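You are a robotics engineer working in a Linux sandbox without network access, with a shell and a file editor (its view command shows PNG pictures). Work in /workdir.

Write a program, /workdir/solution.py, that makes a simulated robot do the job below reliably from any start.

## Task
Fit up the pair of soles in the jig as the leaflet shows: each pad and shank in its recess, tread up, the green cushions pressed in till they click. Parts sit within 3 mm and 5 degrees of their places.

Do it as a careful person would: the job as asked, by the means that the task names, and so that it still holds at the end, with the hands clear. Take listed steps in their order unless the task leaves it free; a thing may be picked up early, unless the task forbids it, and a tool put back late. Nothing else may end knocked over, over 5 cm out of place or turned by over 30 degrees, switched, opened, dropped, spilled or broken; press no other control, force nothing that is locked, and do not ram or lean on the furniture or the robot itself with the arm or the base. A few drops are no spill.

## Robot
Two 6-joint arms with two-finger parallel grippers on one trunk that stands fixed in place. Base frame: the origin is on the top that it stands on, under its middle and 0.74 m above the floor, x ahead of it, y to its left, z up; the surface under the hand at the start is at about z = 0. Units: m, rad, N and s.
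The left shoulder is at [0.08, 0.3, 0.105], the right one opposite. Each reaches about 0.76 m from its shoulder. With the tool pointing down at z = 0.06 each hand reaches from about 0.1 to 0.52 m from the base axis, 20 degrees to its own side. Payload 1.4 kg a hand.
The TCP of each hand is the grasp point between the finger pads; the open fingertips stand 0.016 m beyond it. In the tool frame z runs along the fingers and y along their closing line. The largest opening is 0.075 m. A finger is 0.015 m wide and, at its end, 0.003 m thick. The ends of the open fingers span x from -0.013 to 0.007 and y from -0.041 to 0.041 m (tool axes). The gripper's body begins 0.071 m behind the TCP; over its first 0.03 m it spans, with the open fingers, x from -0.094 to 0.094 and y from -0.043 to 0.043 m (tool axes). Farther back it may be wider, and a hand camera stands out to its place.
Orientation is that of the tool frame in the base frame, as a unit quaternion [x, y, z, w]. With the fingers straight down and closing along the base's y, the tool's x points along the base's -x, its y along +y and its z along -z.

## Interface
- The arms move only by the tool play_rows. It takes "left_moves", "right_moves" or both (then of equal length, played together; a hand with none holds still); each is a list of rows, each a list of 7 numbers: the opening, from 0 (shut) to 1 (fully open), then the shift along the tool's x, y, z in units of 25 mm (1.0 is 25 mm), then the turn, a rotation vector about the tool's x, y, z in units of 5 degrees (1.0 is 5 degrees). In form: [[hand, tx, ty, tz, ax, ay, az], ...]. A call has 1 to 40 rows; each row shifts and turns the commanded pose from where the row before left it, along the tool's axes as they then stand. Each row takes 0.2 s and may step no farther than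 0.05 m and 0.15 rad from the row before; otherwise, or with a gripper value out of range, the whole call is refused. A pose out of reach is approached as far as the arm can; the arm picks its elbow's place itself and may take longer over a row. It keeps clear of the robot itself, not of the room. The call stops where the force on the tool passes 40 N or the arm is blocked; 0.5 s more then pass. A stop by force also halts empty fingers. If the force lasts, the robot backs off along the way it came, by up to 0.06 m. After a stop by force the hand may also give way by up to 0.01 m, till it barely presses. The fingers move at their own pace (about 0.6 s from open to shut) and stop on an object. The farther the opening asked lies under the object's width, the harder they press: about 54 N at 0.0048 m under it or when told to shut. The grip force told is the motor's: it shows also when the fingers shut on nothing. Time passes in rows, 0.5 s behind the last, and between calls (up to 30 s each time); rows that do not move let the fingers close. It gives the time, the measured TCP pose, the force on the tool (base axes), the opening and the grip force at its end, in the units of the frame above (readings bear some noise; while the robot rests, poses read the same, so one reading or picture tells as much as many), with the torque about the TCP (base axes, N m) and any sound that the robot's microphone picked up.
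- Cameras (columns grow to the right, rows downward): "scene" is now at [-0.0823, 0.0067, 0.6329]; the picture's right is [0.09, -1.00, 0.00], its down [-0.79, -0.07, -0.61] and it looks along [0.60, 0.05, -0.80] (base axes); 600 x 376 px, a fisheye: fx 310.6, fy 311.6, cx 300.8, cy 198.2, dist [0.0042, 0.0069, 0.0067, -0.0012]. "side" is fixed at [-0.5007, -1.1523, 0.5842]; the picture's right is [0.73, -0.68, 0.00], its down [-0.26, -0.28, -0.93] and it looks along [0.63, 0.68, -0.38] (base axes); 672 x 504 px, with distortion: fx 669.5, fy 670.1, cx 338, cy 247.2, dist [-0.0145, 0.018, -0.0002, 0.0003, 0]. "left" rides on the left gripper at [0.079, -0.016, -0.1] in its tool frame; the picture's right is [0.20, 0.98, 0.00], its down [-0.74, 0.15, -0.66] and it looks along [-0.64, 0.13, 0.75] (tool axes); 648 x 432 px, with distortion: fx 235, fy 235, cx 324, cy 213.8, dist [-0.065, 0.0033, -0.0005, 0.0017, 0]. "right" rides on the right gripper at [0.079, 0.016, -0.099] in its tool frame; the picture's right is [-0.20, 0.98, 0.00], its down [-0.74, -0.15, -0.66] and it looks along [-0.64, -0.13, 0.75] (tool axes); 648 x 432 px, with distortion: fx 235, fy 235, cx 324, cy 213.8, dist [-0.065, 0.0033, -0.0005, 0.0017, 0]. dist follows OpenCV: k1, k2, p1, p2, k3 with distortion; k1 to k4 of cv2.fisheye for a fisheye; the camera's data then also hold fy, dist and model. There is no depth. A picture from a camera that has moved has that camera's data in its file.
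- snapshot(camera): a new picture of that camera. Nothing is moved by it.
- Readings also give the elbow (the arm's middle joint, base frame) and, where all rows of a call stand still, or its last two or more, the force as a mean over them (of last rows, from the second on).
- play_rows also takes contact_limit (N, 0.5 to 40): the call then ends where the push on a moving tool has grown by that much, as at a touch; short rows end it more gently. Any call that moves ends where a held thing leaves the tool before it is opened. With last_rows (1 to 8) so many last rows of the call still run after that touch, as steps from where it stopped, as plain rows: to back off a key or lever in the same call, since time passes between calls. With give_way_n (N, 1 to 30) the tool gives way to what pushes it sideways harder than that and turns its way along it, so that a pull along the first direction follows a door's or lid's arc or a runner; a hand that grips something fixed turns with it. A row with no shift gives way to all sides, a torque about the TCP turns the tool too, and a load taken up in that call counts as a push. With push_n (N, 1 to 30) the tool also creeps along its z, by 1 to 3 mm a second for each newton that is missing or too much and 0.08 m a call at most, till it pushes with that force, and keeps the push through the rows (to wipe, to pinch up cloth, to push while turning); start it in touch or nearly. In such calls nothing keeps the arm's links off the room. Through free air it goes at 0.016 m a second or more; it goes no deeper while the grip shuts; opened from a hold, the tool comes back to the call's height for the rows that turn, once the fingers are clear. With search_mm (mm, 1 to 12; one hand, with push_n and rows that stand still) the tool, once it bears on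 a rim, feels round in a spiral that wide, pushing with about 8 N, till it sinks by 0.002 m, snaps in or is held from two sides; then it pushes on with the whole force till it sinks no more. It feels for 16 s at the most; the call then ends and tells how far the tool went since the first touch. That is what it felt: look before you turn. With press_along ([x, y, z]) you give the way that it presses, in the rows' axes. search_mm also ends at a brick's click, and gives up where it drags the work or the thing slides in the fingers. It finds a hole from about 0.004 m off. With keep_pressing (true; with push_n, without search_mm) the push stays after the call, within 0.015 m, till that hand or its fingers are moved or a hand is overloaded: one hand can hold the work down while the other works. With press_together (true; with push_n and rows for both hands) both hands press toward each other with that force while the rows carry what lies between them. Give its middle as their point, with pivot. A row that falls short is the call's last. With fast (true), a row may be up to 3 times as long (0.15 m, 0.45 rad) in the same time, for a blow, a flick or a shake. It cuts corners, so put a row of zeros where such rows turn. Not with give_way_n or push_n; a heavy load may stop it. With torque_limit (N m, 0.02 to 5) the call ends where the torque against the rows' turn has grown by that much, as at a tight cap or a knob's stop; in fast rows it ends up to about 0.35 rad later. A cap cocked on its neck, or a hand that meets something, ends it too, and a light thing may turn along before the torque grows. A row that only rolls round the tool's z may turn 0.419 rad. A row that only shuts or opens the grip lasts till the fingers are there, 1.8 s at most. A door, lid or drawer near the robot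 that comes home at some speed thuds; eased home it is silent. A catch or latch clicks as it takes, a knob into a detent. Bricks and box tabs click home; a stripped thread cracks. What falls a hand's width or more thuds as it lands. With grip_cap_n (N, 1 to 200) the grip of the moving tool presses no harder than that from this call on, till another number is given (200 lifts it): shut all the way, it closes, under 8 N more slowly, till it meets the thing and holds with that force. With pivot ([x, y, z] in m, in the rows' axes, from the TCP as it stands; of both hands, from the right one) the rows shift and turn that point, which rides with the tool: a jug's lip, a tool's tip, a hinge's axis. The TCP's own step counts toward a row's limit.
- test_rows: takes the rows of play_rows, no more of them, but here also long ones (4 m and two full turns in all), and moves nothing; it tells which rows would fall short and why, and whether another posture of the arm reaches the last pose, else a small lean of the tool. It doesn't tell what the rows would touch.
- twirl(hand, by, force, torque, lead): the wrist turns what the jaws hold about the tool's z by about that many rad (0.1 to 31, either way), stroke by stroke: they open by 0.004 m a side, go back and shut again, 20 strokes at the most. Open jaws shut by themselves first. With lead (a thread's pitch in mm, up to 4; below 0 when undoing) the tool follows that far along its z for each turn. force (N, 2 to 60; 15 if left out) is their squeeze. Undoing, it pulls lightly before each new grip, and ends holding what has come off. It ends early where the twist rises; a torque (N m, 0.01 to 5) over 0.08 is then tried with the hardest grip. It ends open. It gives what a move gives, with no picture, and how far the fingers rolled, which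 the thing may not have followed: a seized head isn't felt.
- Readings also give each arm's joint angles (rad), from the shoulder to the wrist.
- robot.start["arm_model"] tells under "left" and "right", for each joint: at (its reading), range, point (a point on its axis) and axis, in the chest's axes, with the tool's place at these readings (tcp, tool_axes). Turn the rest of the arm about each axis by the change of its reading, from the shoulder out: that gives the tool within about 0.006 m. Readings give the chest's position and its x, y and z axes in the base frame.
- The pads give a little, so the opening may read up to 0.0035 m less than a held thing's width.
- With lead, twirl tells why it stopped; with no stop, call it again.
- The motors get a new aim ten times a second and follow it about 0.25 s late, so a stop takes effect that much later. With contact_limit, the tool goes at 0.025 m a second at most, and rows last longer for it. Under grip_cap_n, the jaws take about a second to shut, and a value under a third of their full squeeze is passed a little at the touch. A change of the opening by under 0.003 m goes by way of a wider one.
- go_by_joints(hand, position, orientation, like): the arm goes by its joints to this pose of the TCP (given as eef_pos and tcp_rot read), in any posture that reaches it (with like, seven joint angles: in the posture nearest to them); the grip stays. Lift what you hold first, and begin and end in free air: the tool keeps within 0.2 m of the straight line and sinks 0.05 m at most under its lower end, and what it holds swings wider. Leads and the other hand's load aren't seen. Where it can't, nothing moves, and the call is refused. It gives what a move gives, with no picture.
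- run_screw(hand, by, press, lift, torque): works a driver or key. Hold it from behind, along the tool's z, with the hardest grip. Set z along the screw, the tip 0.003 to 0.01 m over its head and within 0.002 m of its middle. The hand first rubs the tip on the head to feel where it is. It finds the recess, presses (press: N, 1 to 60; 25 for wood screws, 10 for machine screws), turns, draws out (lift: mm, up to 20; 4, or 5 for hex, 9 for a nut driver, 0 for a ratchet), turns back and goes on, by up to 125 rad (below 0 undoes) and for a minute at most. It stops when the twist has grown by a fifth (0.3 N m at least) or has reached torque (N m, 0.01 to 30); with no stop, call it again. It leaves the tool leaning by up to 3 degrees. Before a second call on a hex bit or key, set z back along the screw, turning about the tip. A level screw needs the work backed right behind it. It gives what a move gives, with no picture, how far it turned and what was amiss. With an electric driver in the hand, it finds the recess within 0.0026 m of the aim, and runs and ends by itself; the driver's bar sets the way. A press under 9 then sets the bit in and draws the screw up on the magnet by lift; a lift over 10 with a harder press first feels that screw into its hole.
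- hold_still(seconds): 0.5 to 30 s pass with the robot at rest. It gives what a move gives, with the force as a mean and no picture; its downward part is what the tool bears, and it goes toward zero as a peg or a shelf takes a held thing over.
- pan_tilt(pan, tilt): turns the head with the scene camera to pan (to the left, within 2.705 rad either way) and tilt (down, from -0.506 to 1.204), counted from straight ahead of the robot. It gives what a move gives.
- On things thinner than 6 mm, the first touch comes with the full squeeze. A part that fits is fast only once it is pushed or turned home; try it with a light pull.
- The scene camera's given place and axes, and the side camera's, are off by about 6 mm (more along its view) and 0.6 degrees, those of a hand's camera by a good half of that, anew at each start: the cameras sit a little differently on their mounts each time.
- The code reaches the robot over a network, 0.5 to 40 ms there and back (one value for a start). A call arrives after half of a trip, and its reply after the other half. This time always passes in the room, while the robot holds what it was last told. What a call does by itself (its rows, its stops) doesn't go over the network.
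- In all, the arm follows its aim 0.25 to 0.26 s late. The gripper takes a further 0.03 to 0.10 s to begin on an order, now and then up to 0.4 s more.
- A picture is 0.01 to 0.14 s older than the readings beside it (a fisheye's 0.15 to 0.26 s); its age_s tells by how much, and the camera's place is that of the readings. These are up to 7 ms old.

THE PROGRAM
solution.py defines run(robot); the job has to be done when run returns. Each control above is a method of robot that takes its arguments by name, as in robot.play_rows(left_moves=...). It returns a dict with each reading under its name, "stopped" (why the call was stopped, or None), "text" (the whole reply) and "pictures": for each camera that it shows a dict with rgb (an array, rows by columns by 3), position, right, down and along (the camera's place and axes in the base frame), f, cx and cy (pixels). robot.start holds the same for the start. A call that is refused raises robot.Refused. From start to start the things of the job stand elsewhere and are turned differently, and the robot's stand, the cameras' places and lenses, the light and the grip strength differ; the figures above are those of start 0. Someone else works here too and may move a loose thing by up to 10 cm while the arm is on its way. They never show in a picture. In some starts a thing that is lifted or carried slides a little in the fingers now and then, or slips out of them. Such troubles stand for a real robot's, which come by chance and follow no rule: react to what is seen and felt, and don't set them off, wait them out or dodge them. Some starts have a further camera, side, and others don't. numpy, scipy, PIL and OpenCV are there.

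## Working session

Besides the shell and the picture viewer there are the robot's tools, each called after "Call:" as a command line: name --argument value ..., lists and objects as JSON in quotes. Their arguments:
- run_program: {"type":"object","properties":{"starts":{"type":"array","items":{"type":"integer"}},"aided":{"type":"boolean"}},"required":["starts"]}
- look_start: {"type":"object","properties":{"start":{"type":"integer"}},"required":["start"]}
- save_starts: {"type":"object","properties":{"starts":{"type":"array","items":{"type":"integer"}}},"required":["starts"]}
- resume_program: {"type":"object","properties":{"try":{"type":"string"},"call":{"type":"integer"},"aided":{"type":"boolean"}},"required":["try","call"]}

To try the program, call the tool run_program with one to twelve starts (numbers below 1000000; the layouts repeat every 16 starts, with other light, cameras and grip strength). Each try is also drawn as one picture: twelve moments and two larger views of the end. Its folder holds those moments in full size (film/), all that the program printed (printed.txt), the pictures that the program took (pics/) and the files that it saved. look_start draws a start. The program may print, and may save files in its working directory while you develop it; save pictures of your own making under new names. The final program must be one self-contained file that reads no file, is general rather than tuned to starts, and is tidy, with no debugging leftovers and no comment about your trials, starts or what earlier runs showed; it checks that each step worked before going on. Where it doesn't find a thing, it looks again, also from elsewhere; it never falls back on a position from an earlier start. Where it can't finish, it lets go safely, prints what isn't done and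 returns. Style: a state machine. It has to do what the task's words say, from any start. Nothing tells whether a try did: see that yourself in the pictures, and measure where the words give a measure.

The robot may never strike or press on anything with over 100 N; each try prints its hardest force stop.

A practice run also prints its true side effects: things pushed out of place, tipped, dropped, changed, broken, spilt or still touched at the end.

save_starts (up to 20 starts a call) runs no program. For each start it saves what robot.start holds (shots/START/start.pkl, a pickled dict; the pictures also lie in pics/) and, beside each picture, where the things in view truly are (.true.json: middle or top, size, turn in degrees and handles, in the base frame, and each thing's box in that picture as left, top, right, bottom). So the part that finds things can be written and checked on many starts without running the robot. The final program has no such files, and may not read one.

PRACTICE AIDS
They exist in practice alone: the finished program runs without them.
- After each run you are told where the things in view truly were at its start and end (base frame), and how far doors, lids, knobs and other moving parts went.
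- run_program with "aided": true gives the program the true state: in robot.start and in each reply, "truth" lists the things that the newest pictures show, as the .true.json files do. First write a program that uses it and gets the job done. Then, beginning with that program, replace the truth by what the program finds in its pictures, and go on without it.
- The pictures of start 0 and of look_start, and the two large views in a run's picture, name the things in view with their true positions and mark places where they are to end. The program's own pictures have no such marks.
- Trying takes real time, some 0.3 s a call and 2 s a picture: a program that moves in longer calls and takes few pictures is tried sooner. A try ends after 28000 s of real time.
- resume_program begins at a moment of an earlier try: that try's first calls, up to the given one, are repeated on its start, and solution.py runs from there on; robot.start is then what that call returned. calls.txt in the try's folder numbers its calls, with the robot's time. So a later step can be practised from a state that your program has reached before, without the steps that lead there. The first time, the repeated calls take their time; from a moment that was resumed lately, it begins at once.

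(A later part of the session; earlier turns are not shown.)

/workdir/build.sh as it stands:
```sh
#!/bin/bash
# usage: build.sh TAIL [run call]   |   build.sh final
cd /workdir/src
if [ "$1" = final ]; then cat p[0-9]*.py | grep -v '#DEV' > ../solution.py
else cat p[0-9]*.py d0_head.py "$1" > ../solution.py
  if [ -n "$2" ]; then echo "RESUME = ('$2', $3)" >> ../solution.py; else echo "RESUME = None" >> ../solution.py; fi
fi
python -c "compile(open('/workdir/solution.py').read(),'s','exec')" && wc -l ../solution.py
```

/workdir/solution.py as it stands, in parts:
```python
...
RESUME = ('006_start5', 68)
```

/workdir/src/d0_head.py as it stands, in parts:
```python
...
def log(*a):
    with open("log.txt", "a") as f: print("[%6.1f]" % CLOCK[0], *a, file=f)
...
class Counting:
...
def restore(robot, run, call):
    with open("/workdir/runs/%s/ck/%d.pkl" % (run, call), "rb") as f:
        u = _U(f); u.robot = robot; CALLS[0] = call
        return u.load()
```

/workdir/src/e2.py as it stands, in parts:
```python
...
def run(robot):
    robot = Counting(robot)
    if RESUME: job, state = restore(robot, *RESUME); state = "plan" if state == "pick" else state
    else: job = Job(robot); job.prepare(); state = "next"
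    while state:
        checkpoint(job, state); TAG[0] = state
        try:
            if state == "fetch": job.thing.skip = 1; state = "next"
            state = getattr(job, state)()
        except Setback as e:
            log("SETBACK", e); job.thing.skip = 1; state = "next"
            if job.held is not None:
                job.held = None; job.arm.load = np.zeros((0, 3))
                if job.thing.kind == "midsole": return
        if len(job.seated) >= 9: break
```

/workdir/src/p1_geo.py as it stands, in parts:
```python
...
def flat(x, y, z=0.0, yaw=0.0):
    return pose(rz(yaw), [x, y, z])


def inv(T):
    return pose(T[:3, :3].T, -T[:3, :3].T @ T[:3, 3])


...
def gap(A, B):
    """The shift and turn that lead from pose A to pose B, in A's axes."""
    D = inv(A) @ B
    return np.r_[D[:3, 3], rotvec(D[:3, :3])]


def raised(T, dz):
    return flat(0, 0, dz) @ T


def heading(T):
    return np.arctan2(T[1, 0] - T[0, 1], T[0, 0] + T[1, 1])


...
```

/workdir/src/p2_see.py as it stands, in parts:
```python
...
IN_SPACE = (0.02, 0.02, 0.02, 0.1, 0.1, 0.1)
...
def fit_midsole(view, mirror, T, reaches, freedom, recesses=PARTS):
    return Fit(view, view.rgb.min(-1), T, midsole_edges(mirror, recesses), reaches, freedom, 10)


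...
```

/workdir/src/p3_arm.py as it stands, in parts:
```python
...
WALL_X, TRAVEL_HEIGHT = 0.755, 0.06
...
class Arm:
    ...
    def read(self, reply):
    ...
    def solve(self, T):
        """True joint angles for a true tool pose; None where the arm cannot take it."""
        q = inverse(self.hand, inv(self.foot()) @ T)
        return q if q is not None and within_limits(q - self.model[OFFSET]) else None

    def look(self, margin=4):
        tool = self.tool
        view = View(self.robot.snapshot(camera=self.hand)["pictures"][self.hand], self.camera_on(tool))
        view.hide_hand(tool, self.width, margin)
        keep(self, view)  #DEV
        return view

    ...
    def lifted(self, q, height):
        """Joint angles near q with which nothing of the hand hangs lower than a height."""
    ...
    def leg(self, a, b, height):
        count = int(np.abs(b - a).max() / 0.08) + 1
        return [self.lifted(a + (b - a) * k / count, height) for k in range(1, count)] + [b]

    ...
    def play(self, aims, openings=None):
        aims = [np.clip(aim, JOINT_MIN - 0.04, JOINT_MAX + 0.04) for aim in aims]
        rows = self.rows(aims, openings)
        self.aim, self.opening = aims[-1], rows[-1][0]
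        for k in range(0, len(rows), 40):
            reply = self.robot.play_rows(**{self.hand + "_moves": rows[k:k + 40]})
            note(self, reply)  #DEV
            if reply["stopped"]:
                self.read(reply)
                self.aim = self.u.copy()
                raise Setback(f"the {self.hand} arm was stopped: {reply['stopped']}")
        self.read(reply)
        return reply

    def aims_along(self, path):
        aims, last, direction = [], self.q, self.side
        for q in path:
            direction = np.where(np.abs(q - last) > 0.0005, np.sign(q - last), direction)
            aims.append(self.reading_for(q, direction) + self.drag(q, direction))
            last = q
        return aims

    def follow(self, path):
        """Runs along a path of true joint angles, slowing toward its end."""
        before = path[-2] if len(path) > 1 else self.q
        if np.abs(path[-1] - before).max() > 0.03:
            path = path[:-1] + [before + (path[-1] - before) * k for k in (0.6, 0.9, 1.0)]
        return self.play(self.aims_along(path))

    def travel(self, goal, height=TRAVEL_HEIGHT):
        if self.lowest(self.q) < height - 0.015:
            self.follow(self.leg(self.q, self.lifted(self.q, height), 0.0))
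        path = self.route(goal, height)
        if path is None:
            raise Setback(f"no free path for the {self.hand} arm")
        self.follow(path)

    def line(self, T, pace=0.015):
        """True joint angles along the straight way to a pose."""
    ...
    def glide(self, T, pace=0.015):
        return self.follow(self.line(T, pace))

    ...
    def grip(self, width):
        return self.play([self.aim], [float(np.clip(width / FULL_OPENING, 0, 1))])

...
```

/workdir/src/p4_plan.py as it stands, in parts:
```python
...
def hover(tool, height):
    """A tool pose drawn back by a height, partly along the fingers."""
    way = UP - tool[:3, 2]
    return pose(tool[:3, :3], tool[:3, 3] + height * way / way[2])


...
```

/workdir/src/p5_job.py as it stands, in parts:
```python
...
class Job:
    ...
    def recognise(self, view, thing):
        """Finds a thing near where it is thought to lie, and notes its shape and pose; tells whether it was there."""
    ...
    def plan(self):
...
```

Call:
resume_program --try "006_start5" --call 68

```text
start 5: the program ran to its end; ended at 191 s after 9 calls; force stops 0; side effects: none; picture: runs/012_start5/film.png
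truly, at the start (base frame, m): right midsole middle [0.37, 0.124, 0.012], turned -88.0 degrees; heel pad middle [0.25, -0.371, 0.006], turned -45.0 degrees; shank middle [0.286, 0.268, 0.005], turned 80.0 degrees; right outer pad middle [0.404, -0.423, 0.006], turned -93.0 degrees; right inner pad middle [0.367, 0.243, 0.006], turned 9.0 degrees; right toe pad middle [0.172, 0.248, 0.006], turned -113.0 degrees; left midsole middle [0.37, -0.264, 0.012], turned -92.0 degrees; heel pad middle [0.481, 0.432, 0.006], turned 84.0 degrees; shank middle [0.202, -0.452, 0.005], turned 75.0 degrees; left outer pad middle [0.442, 0.272, 0.006], turned 62.0 degrees; left inner pad middle [0.526, -0.422, 0.006], turned 44.0 degrees; left toe pad middle [0.429, -0.519, 0.006], turned -23.0 degrees; heel cushion middle [0.294, 0.395, 0.005], turned 78.0 degrees; heel cushion middle [0.361, -0.353, 0.005], turned -47.0 degrees; leaflet middle [0.66, -0.107, 0.133], turned -91.0 degrees
truly, at the end (base frame, m): right midsole middle [0.37, 0.124, 0.012], turned -88.0 degrees; heel pad middle [0.25, -0.371, 0.006], turned -45.0 degrees; shank middle [0.286, 0.268, 0.005], turned 80.0 degrees; right outer pad middle [0.404, -0.423, 0.006], turned -93.0 degrees; right inner pad middle [0.367, 0.243, 0.006], turned 9.0 degrees; right toe pad middle [0.172, 0.248, 0.006], turned -113.0 degrees; left midsole middle [0.37, -0.262, 0.012], turned -91.0 degrees; heel pad middle [0.481, 0.432, 0.006], turned 84.0 degrees; shank middle [0.202, -0.452, 0.005], turned 75.0 degrees; left outer pad middle [0.442, 0.272, 0.006], turned 62.0 degrees; left inner pad middle [0.526, -0.422, 0.006], turned 44.0 degrees; left toe pad middle [0.429, -0.519, 0.006], turned -23.0 degrees; heel cushion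 middle [0.294, 0.395, 0.005], turned 78.0 degrees; heel cushion middle [0.361, -0.353, 0.005], turned -47.0 degrees; leaflet middle [0.66, -0.107, 0.133], turned -91.0 degrees
```

```bash
cd /workdir; grep -v "pic \|settle" runs/012*/log.txt | cut -c1-200
```

```text
[   0.0] CK 68 plan left midsole
[   0.0] plan left midsole ('right', np.float64(0.0), True, array([ 0.3705, -0.1258]))
[   0.0] CK 68 pick left midsole
[ 184.1]    refit midsole 0.94 0.7 [-0.1  1.9  0.   0.   0.  -0.9]
[ 188.9]    width 57.8 of 56.8 [ 0.3  0.7 -0.2 -5.9  3.1 -7.9]
[ 188.9]    gripped 0.96 0.39 [-0.7 -0.7  0.  -0.   0.  10.7]
[ 191.1] !! stopped in row 5 (right hand): the held thing left the tool; the commanded pose is now the measured one ['stopped in row 5 (right hand): the held thing left the tool; the commanded pose is
[ 191.1] SETBACK the right arm was stopped: stopped in row 5 (right hand): the held thing left the tool; the commanded pose is now the measured one
```

```bash
cd /workdir; tail -4 runs/012_start5/calls.txt; cat > src/e3.py <<'EOF'
def run(robot):
    robot = Counting(robot)
    job, state = restore(robot, *RESUME)
    self = job; self.plan(); thing, grasp, arm = self.thing, self.grasp, self.grasp.arm
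    def rep(t): log(t, "w %.1f" % (arm.width*1e3), arm.reply[arm.hand+"_finger_force"], arm.reply[arm.hand+"_ft_force"], (gap(T, arm.tool)*1e3).round(1))
    arm.opening = 1.0
    arm.travel(arm.lifted(arm.solve(hover(thing.pose @ grasp.tool, 0.035)), TRAVEL_HEIGHT))
    for cap, dy, dz in [(200, 0, 0), (200, 3, 0), (200, -3, 0), (200, 6, 0), (200, -6, 0), (15, 0, 0), (15, 6, 0), (15, -6, 0), (200, 0, 4), (200, 0, -6), (200,0,0)]:
        arm.opening = 1.0
        above = arm.solve(hover(thing.pose @ grasp.tool, 0.035))
        arm.follow(arm.leg(arm.q, above, 0.0))
        self.recognise(arm.look(), thing)
        G = flat(0, dy/1e3, dz/1e3) @ grasp.tool
        T = thing.pose @ G
        arm.follow(arm.line(hover(T, 0.015)) + [arm.solve(hover(T, d)) for d in (0.008, 0.003, 0.001)])
        arm.read(robot.play_rows(**{arm.hand + "_moves": [[0,0,0,0,0,0,0]]}, grip_cap_n=cap)); arm.opening = 0.0
        rep("GRIP %s" % ((cap, dy, dz),))
        try:
            for k in range(2):
                arm.glide(raised(T, 0.03)); arm.glide(raised(T, 0.012)); arm.glide(raised(T, 0.03)); rep("lift")
            v = arm.look(); f = fit_midsole(v, 1, arm.tool @ inv(G), (12, 8,6,4,2,2), IN_SPACE); log("  inhand", round(f.support,2), (gap(arm.tool @ inv(G), f.pose)*1e3).round(1))
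            arm.glide(T); arm.grip(0.075); arm.glide(raised(T, 0.03))
        except Setback as e: rep("lost"); arm.grip(0.075); arm.glide(raised(T, 0.04))
EOF
./build.sh e3.py 006_start5 68
```

```text
74 187.4 s play_rows
75 188.9 s play_rows
76 188.9 s snapshot
77 191.1 s play_rows
1474 ../solution.py
```

Call:
resume_program --try "006_start5" --call 68

```text
start 5: the program ran to its end; ended at 347 s after 149 calls; force stops 0; side effects: none; picture: runs/013_start5/film.png
truly, at the start (base frame, m): right midsole middle [0.37, 0.124, 0.012], turned -88.0 degrees; heel pad middle [0.25, -0.371, 0.006], turned -45.0 degrees; shank middle [0.286, 0.268, 0.005], turned 80.0 degrees; right outer pad middle [0.404, -0.423, 0.006], turned -93.0 degrees; right inner pad middle [0.367, 0.243, 0.006], turned 9.0 degrees; right toe pad middle [0.172, 0.248, 0.006], turned -113.0 degrees; left midsole middle [0.37, -0.264, 0.012], turned -92.0 degrees; heel pad middle [0.481, 0.432, 0.006], turned 84.0 degrees; shank middle [0.202, -0.452, 0.005], turned 75.0 degrees; left outer pad middle [0.442, 0.272, 0.006], turned 62.0 degrees; left inner pad middle [0.526, -0.422, 0.006], turned 44.0 degrees; left toe pad middle [0.429, -0.519, 0.006], turned -23.0 degrees; heel cushion middle [0.294, 0.395, 0.005], turned 78.0 degrees; heel cushion middle [0.361, -0.353, 0.005], turned -47.0 degrees; leaflet middle [0.66, -0.107, 0.133], turned -91.0 degrees
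truly, at the end (base frame, m): right midsole middle [0.37, 0.124, 0.012], turned -88.0 degrees; heel pad middle [0.25, -0.371, 0.006], turned -45.0 degrees; shank middle [0.286, 0.268, 0.005], turned 80.0 degrees; right outer pad middle [0.404, -0.423, 0.006], turned -93.0 degrees; right inner pad middle [0.367, 0.243, 0.006], turned 9.0 degrees; right toe pad middle [0.172, 0.248, 0.006], turned -113.0 degrees; left midsole middle [0.334, -0.265, 0.012], turned -90.0 degrees; heel pad middle [0.481, 0.432, 0.006], turned 84.0 degrees; shank middle [0.202, -0.452, 0.005], turned 75.0 degrees; left outer pad middle [0.442, 0.272, 0.006], turned 62.0 degrees; left inner pad middle [0.526, -0.422, 0.006], turned 44.0 degrees; left toe pad middle [0.429, -0.519, 0.006], turned -23.0 degrees; heel cushion middle [0.294, 0.395, 0.005], turned 78.0 degrees; heel cushion middle [0.361, -0.353, 0.005], turned -47.0 degrees; leaflet middle [0.66, -0.107, 0.133], turned -91.0 degrees
```

```bash
cd /workdir; grep -v "pic \|settle" runs/013*/log.txt | cut -c1-130
```

```text
[   0.0] plan left midsole ('right', np.float64(0.0), True, array([ 0.3705, -0.1258]))
[ 184.1]    refit midsole 0.92 0.7 [ 0.1  1.9 -0.  -0.  -0.  -1.1]
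[ 187.2] GRIP (200, 0, 0) w 57.9 60.1 [0.1, 1.5, 4.9] [ 0.7 -0.3  1.7  2.2  1.7 -6.2]
[ 190.0] !! stopped in row 4 (right hand): the held thing left the tool; the commanded pose is now the measured one ['stopped in r
[ 190.0] lost w 0.0 46.7 [0.3, 0.2, -2.4] [  3.4  -0.2 -13.8   3.   17.9  -1.4]
[ 193.9]    refit midsole 0.93 0.75 [ -2.3  -6.5  -0.    0.   -0.  -22.5]
[ 197.0] GRIP (200, 3, 0) w 56.3 60.0 [-0.3, -2.5, 4.4] [ -2.2  -0.1  -7.8  -0.8 -17.   17.1]
[ 200.8] lift w 56.3 59.6 [-0.3, -1.5, -4.5] [ -2.6   2.  -37.2 -12.2 -23.9   8. ]
[ 204.2] lift w 56.3 59.9 [-1.2, 0.1, -4.0] [ -1.1   0.8 -36.5  -8.6 -22.   -1.2]
[ 204.2]   inhand 0.97 [ -0.3  -2.7  -8.4 -15.5  -5.8  17. ]
[ 209.0]    refit midsole 0.95 0.74 [ 0.3 -5.2  0.   0.  -0.   5.5]
[ 212.2] GRIP (200, -3, 0) w 57.2 60.1 [0.4, -1.7, 5.0] [ -2.8  -0.4  -7.6   2.4 -18.8  17.1]
[ 216.0] lift w 57.2 59.9 [-0.1, 0.3, -4.0] [ -2.    1.2 -38.   -9.4 -20.5   1.5]
[ 219.2] lift w 57.2 60.2 [-3.5, 0.0, -2.8] [ -0.    1.4 -32.2  -9.9   1.5  -0.4]
[ 219.2]   inhand 0.97 [ -0.3  -2.6  -8.3 -17.9  -1.   22.3]
[ 224.3]    refit midsole 0.95 0.76 [-0.1 -3.2  0.   0.   0.  13.5]
[ 227.4] GRIP (200, 6, 0) w 56.5 60.2 [-0.7, -0.3, 4.2] [ -1.2  -0.2  -7.7  -0.9 -21.1  -4.9]
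[ 231.3] lift w 56.5 59.3 [-0.9, 0.4, -4.0] [ -0.9   1.8 -38.6 -11.9 -24.6   9.5]
[ 234.5] lift w 56.5 60.0 [-2.5, -0.6, -4.4] [ -1.1   1.7 -31.5  -6.    0.3   8.6]
[ 234.5]   inhand 0.97 [  0.1  -0.8  -8.6 -19.5  -4.6  -6. ]
[ 239.2]    refit midsole 0.93 0.73 [ 0.9 -2.3  0.   0.  -0.  -4.8]
[ 242.3] GRIP (200, -6, 0) w 58.2 59.9 [0.2, -2.2, 4.1] [ -1.6  -0.3  -6.3   2.  -15.   13.7]
[ 246.2] lift w 58.2 59.8 [-2.6, -1.3, -3.1] [  0.    1.4 -30.9  -8.8  -1.1   6.8]
[ 249.5] lift w 58.2 59.7 [-0.2, -0.6, -4.0] [ -1.4   1.8 -36.5 -13.3 -21.8  -6.5]
[ 249.5]   inhand 0.98 [  0.2  -1.7  -7.4 -16.3  -6.1  21.7]
[ 254.7]    refit midsole 0.92 0.75 [ 0.4 -1.7  0.   0.  -0.  10.5]
[ 258.5] GRIP (15, 0, 0) w 57.8 14.0 [1.4, -0.5, 3.3] [ -1.1  -0.2  -5.4   1.7 -15.1  -1.6]
[ 262.4] lift w 57.8 13.4 [-4.1, 0.1, -2.8] [ -0.9   1.2 -32.  -10.5  -1.2   2.6]
[ 265.6] lift w 57.8 14.6 [-1.6, -0.3, -3.5] [  0.4   1.5 -30.3 -11.4   3.3  -0.8]
[ 265.6]   inhand 0.97 [  0.4  -0.8  -5.9 -16.2  -5.1   5.1]
[ 270.3]    refit midsole 0.95 0.79 [  0.7  -0.4   0.    0.   -0.  -12. ]
[ 273.9] GRIP (15, 6, 0) w 57.6 15.6 [-2.7, 0.0, 2.6] [ -1.1  -0.1  -6.4   1.5 -17.1  15.4]
[ 278.0] lift w 57.2 15.3 [-3.3, -0.6, -3.1] [  1.2   1.2 -30.2  -7.8   4.6   2.3]
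[ 281.4] lift w 57.2 15.4 [-1.6, -0.6, -3.9] [ -0.9   1.3 -36.5 -10.4 -24.1   1.9]
[ 281.4]   inhand 0.97 [ -0.2  -1.   -6.9 -16.9  -1.8  17.6]
[ 286.1]    refit midsole 0.91 0.7 [ 0.9 -2.6  0.   0.   0.  18.7]
[ 289.6] GRIP (15, -6, 0) w 58.9 12.9 [-0.4, -1.2, 4.2] [ -2.1  -1.1  -5.7  -0.  -18.3  -3.2]
[ 293.4] lift w 58.9 11.9 [-3.9, -0.5, -3.7] [ -0.2   1.1 -30.4 -10.1  -2.    2.7]
[ 296.6] lift w 58.9 12.1 [-1.6, 0.1, -4.1] [ -1.    1.  -36.3  -8.1 -19.7   4.1]
[ 296.6]   inhand 0.97 [  0.7  -2.3  -6.4 -20.5  -6.3  10.2]
[ 301.7]    refit midsole 0.96 0.74 [ 2.3 -3.  -0.   0.  -0.  11.6]
[ 304.9] GRIP (200, 0, 4) w 56.3 60.3 [-0.6, -0.3, 3.6] [ -2.5   1.4  -6.2 -14.6 -21.   -4.5]
[ 308.7] lift w 56.3 59.9 [-3.2, -0.1, -3.6] [ -1.1  -0.3 -31.1  -0.1  -4.7  -6.3]
[ 312.0] lift w 56.3 59.9 [-0.9, -0.3, -3.0] [ -1.   -0.6 -36.7  -1.6 -29.6  -3.4]
[ 312.0]   inhand 0.97 [ -0.8  -3.8  -6.8 -19.7 -10.8  37.6]
[ 316.6]    refit midsole 0.96 0.73 [-2.6 -4.4  0.  -0.   0.  22.5]
[ 319.9] GRIP (200, 0, -6) w 57.1 59.7 [-0.5, -1.7, 4.1] [ -1.9  -1.1  -6.   -0.3 -21.7  -1.2]
[ 323.8] lift w 57.1 59.4 [-0.1, -1.5, -3.5] [ -0.6   1.9 -36.1 -13.1 -28.    7.7]
[ 327.4] lift w 57.1 59.6 [-2.9, 1.6, -3.3] [ -0.5  -0.9 -30.2   4.4  -0.9  -0.5]
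[ 327.4]   inhand 0.97 [  0.3  -1.3  -6.6 -18.8  -7.    6.6]
[ 332.6]    refit midsole 0.94 0.74 [-0.5 -4.4  0.  -0.   0.   9.5]
[ 335.6] GRIP (200, 0, 0) w 57.1 60.3 [-1.1, 0.0, 3.4] [ -1.5  -0.8  -6.7   2.2 -20.3  -2.2]
[ 339.5] lift w 57.1 60.0 [-2.7, -0.9, -4.0] [ -0.   -1.2 -31.    6.6  -2.5  -0.1]
[ 342.7] lift w 57.1 59.9 [-1.3, -1.1, -3.7] [ -1.5   1.2 -35.9  -8.6 -26.   -2.9]
[ 342.7]   inhand 0.97 [  0.4  -1.3  -7.3 -18.   -5.    2.1]
```

```bash
cd /workdir; python - <<'EOF'
p='/workdir/src/p3_arm.py'
s=open(p).read()
s=s.replace('''                self.read(reply)
                self.aim = self.u.copy()
                raise Setback''','''                self.take_over(reply)
                raise Setback''')
s=s.replace('''    def aims_along(self, path):''','''    def take_over(self, reply):
        """Makes the present pose the commanded one, which a stop leaves unknown."""
        self.read(reply)
        self.aim = self.u.copy()
        pose_now = {"position": reply[self.hand + "_eef_pos"], "orientation": reply[self.hand + "_tcp_rot"]}
        log("take over", pose_now)  #DEV
        self.read(self.robot.go_by_joints(hand=self.hand, like=reply[self.hand + "_joint angles"], **pose_now))

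    def aims_along(self, path):''')
open(p,'w').write(s)
EOF
sed -i 's/for cap, dy, dz in .*/for cap, dy, dz in [(200, 0, 5), (200, 0, 5), (200, 0, 0), (200, 0, 0), (200, 3, 0), (200, -3, 0), (200, 6, 0), (200, -6, 0), (200, 0, -4), (200, 0, 0)]:/' src/e3.py; ./build.sh e3.py 006_start5 68
```

```text
1481 ../solution.py
```

Call:
resume_program --try "006_start5" --call 68

```text
start 5: the program ran to its end; ended at 338 s after 141 calls; force stops 0; side effects: none; picture: runs/014_start5/film.png
truly, at the start (base frame, m): right midsole middle [0.37, 0.124, 0.012], turned -88.0 degrees; heel pad middle [0.25, -0.371, 0.006], turned -45.0 degrees; shank middle [0.286, 0.268, 0.005], turned 80.0 degrees; right outer pad middle [0.404, -0.423, 0.006], turned -93.0 degrees; right inner pad middle [0.367, 0.243, 0.006], turned 9.0 degrees; right toe pad middle [0.172, 0.248, 0.006], turned -113.0 degrees; left midsole middle [0.37, -0.264, 0.012], turned -92.0 degrees; heel pad middle [0.481, 0.432, 0.006], turned 84.0 degrees; shank middle [0.202, -0.452, 0.005], turned 75.0 degrees; left outer pad middle [0.442, 0.272, 0.006], turned 62.0 degrees; left inner pad middle [0.526, -0.422, 0.006], turned 44.0 degrees; left toe pad middle [0.429, -0.519, 0.006], turned -23.0 degrees; heel cushion middle [0.294, 0.395, 0.005], turned 78.0 degrees; heel cushion middle [0.361, -0.353, 0.005], turned -47.0 degrees; leaflet middle [0.66, -0.107, 0.133], turned -91.0 degrees
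truly, at the end (base frame, m): right midsole middle [0.37, 0.124, 0.012], turned -88.0 degrees; heel pad middle [0.25, -0.371, 0.006], turned -45.0 degrees; shank middle [0.286, 0.268, 0.005], turned 80.0 degrees; right outer pad middle [0.404, -0.423, 0.006], turned -93.0 degrees; right inner pad middle [0.367, 0.243, 0.006], turned 9.0 degrees; right toe pad middle [0.172, 0.248, 0.006], turned -113.0 degrees; left midsole middle [0.342, -0.273, 0.012], turned -90.0 degrees; heel pad middle [0.481, 0.432, 0.006], turned 84.0 degrees; shank middle [0.202, -0.452, 0.005], turned 75.0 degrees; left outer pad middle [0.442, 0.272, 0.006], turned 62.0 degrees; left inner pad middle [0.526, -0.422, 0.006], turned 44.0 degrees; left toe pad middle [0.429, -0.519, 0.006], turned -23.0 degrees; heel cushion middle [0.294, 0.395, 0.005], turned 78.0 degrees; heel cushion middle [0.361, -0.353, 0.005], turned -47.0 degrees; leaflet middle [0.66, -0.107, 0.133], turned -91.0 degrees
```

```bash
cd /workdir; grep -v "pic \|settle" runs/014*/log.txt | cut -c1-130
```

```text
[   0.0] plan left midsole ('right', np.float64(0.0), True, array([ 0.3705, -0.1258]))
[ 184.1]    refit midsole 0.93 0.72 [ 0.2  1.8 -0.   0.   0.  -2.4]
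[ 187.0] GRIP (200, 0, 5) w 57.3 59.8 [0.2, 0.9, 4.2] [ 0.1  0.3  1.2  5.6 -2.3  4.6]
[ 191.1] lift w 57.3 60.3 [-0.1, 1.7, -4.4] [  0.5   1.2 -27.2  -4.3   9.   -4.6]
[ 194.6] lift w 57.3 59.9 [0.0, 0.1, -3.1] [  1.3  -1.1 -26.2  12.1   5.4   8.5]
[ 194.6]   inhand 0.97 [0.3 0.1 1.  0.1 0.2 5.2]
[ 199.3]    refit midsole 0.95 0.69 [ 0.2 -3.7 -0.   0.  -0.   7.1]
[ 202.2] GRIP (200, 0, 5) w 57.9 60.2 [0.2, -1.0, 4.4] [ 0.4 -0.8  1.6  8.4  3.6 -7.3]
[ 206.5] lift w 57.9 59.4 [0.1, 1.1, -4.3] [  1.5   1.2 -27.5  -5.4   7.8   3.9]
[ 209.9] lift w 57.9 60.2 [-0.1, 0.2, -4.8] [ -0.1   1.7 -27.   -5.8   6.4   8.6]
[ 209.9]   inhand 0.97 [0.5 1.4 1.7 6.7 0.7 2.4]
[ 214.6]    refit midsole 0.96 0.7 [ 1.4 -1.   0.  -0.   0.   6.7]
[ 217.7] GRIP (200, 0, 0) w 57.9 59.9 [-0.5, 1.3, 3.6] [-0.  -1.3  0.9  7.6  2.  -6.7]
[ 222.0] lift w 57.9 60.4 [-0.6, 0.4, -3.9] [  0.9   1.1 -27.   -2.7   4.7   9.8]
[ 225.4] lift w 57.9 60.3 [-0.2, 0.8, -4.1] [  1.1  -1.  -27.4   6.4   4.2  -3.4]
[ 225.4]   inhand 0.97 [0.5 1.3 0.7 3.6 0.3 1.7]
[ 230.1]    refit midsole 0.95 0.69 [-0.3 -1.   0.  -0.  -0.  -5. ]
[ 233.2] GRIP (200, 0, 0) w 57.4 59.7 [-0.9, -0.8, 3.8] [ 0.1 -0.8  0.5  5.6  2.   6.8]
[ 237.3] lift w 57.4 59.9 [0.6, -1.4, -3.9] [  1.1   0.8 -28.4  -4.1   9.8  -3.7]
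[ 240.8] lift w 57.4 59.8 [-0.2, 0.4, -4.3] [  0.7  -2.2 -27.4  11.5   5.5  -2.3]
[ 240.8]   inhand 0.97 [ 0.1  1.   0.4  3.9  1.  14. ]
[ 245.5]    refit midsole 0.95 0.69 [ 0.4 -2.4  0.   0.  -0.   6.6]
[ 248.6] GRIP (200, 3, 0) w 57.6 60.0 [1.5, 2.0, 4.8] [ 0.   1.1  0.9 -6.6  3.  -5. ]
[ 252.7] lift w 57.6 59.8 [-0.4, 1.3, -4.6] [  1.6  -1.  -26.3   7.6   3.7   6.8]
[ 256.1] lift w 57.6 59.7 [-0.5, 0.4, -3.9] [  0.9   1.3 -27.6  -4.   11.4   8.9]
[ 256.1]   inhand 0.96 [ 0.4  1.3  0.8  4.9 -6.6 -6.5]
[ 260.9]    refit midsole 0.96 0.69 [ 1.4 -2.6  0.  -0.  -0.  -2. ]
[ 264.0] GRIP (200, -3, 0) w 59.3 60.1 [-0.6, -0.7, 4.4] [ 1.1 -1.1  1.7 11.5  1.3 -6.8]
[ 268.1] lift w 59.3 60.3 [-0.1, 0.6, -3.8] [  1.8   1.4 -26.   -3.9   8.8   6.9]
[ 271.5] lift w 59.3 60.0 [-0.9, -0.6, -4.8] [  1.6  -0.8 -26.8   8.    5.6   2.9]
[ 271.5]   inhand 0.97 [0.5 2.8 1.8 4.7 8.2 9.9]
[ 276.6]    refit midsole 0.96 0.7 [ 0.3 -2.4 -0.  -0.  -0.  13.7]
[ 279.8] GRIP (200, 6, 0) w 57.9 59.9 [-0.3, 0.5, 4.1] [ 1.3 -1.7  1.8  8.2  3.5 -4.9]
[ 283.8] lift w 57.8 59.7 [-1.1, 0.2, -5.1] [  0.8   0.6 -27.5  -4.4   6.2  -2.7]
[ 287.2] lift w 57.8 59.6 [-0.8, 0.7, -4.5] [  0.1   0.6 -27.2  -4.5   6.8   0.1]
[ 287.2]   inhand 0.96 [ 0.1  2.7  1.6  4.9  0.4 -2. ]
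[ 291.9]    refit midsole 0.93 0.69 [ 1.2 -1.   0.   0.   0.  -4. ]
[ 295.1] GRIP (200, -6, 0) w 59.5 60.2 [-1.4, 0.4, 4.2] [ 0.4  1.4  1.8 -8.8  1.8 -5.5]
[ 299.3] lift w 59.5 60.1 [-0.6, -0.6, -4.3] [  0.9  -1.2 -27.2   7.9   6.3   7.4]
[ 302.8] lift w 59.5 60.3 [-0.2, -1.7, -5.1] [  0.3   1.1 -26.8  -4.3   6.2   6.3]
[ 302.8]   inhand 0.96 [ 1.8  1.1  1.8  4.7 -8.7 -7.9]
[ 307.9]    refit midsole 0.93 0.69 [ 3.3 -3.1  0.   0.  -0.  -4.2]
[ 311.0] GRIP (200, 0, -4) w 58.2 59.9 [1.6, 1.3, 4.3] [ 0.5  1.2  1.9 -7.5  2.6  8.3]
[ 315.0] lift w 58.2 59.6 [0.0, 1.2, -5.7] [  2.   -0.9 -25.6   4.7   7.8  -4.3]
[ 318.6] lift w 58.2 59.7 [-0.7, -0.5, -4.0] [  1.   -0.5 -26.1   5.7   2.1   7. ]
[ 318.6]   inhand 0.97 [ 0.2  1.8  2.1  5.  -6.8 12.2]
[ 323.8]    refit midsole 0.95 0.69 [-0.3 -6.   0.   0.  -0.  11.9]
[ 326.9] GRIP (200, 0, 0) w 57.7 60.1 [-0.4, -1.7, 4.5] [-0.  -1.4  1.8  3.5  1.8 -8.1]
[ 330.9] lift w 57.7 59.7 [0.6, -0.9, -4.8] [  1.3   1.1 -26.1  -7.9   8.    4.3]
[ 334.3] lift w 57.7 60.1 [-0.2, -0.9, -4.1] [  2.2   0.8 -27.2  -4.3  12.9  -1.7]
[ 334.3]   inhand 0.97 [ 0.4  1.9  1.6  4.9 -1.4  6.5]
```

```bash
cd /workdir; python - <<'EOF'
p='/workdir/src/e2.py'
s=open(p).read()
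old=s[s.index('            log("SETBACK", e)'):s.index('        if len(job.seated) >= 9')]
new='''            log("SETBACK", e); job.thing.fails += 1
            if job.held is not None:
                T = job.arm.tool @ job.held; job.thing.pose = flat(*T[:2, 3], 0, heading(T))
                job.held = None; job.arm.load = np.zeros((0, 3))
            state = "find"
            if job.thing.fails > 2:
                if job.thing.kind == "midsole": return
                job.thing.skip = 1; state = "next"
'''
s=s.replace(old,new)
open(p,'w').write(s)
EOF
./build.sh e2.py 006_start5 68
```

```text
1519 ../solution.py
```

Call:
resume_program --try "006_start5" --call 68

```text
start 5: the program ran to its end; ended at 869 s after 562 calls; force stops 0; side effects: none; picture: runs/015_start5/film.png
truly, at the start (base frame, m): right midsole middle [0.37, 0.124, 0.012], turned -88.0 degrees; heel pad middle [0.25, -0.371, 0.006], turned -45.0 degrees; shank middle [0.286, 0.268, 0.005], turned 80.0 degrees; right outer pad middle [0.404, -0.423, 0.006], turned -93.0 degrees; right inner pad middle [0.367, 0.243, 0.006], turned 9.0 degrees; right toe pad middle [0.172, 0.248, 0.006], turned -113.0 degrees; left midsole middle [0.37, -0.264, 0.012], turned -92.0 degrees; heel pad middle [0.481, 0.432, 0.006], turned 84.0 degrees; shank middle [0.202, -0.452, 0.005], turned 75.0 degrees; left outer pad middle [0.442, 0.272, 0.006], turned 62.0 degrees; left inner pad middle [0.526, -0.422, 0.006], turned 44.0 degrees; left toe pad middle [0.429, -0.519, 0.006], turned -23.0 degrees; heel cushion middle [0.294, 0.395, 0.005], turned 78.0 degrees; heel cushion middle [0.361, -0.353, 0.005], turned -47.0 degrees; leaflet middle [0.66, -0.107, 0.133],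 turned -91.0 degrees
truly, at the end (base frame, m): right midsole middle [0.371, -0.015, 0.022], turned -90.0 degrees; heel pad middle [0.25, -0.371, 0.006], turned -45.0 degrees; shank middle [0.362, -0.008, 0.037], turned -91.0 degrees; right outer pad middle [0.417, 0.009, 0.037], turned -90.0 degrees; right inner pad middle [0.436, -0.034, 0.04], turned -87.0 degrees; right toe pad middle [0.478, -0.01, 0.039], turned -88.0 degrees; left midsole middle [0.369, -0.125, 0.022], turned -90.0 degrees; heel pad middle [0.481, 0.432, 0.006], turned 84.0 degrees; shank middle [0.202, -0.452, 0.005], turned 75.0 degrees; left outer pad middle [0.415, -0.149, 0.036], turned -90.0 degrees; left inner pad middle [0.526, -0.422, 0.006], turned 44.0 degrees; left toe pad middle [0.472, -0.124, 0.036], turned -91.0 degrees; heel cushion middle [0.311, -0.012, 0.036], turned 39.0 degrees; heel cushion middle [0.309, -0.128, 0.036], turned -137.0 degrees; leaflet middle [0.66, -0.107, 0.133], turned -91.0 degrees
```

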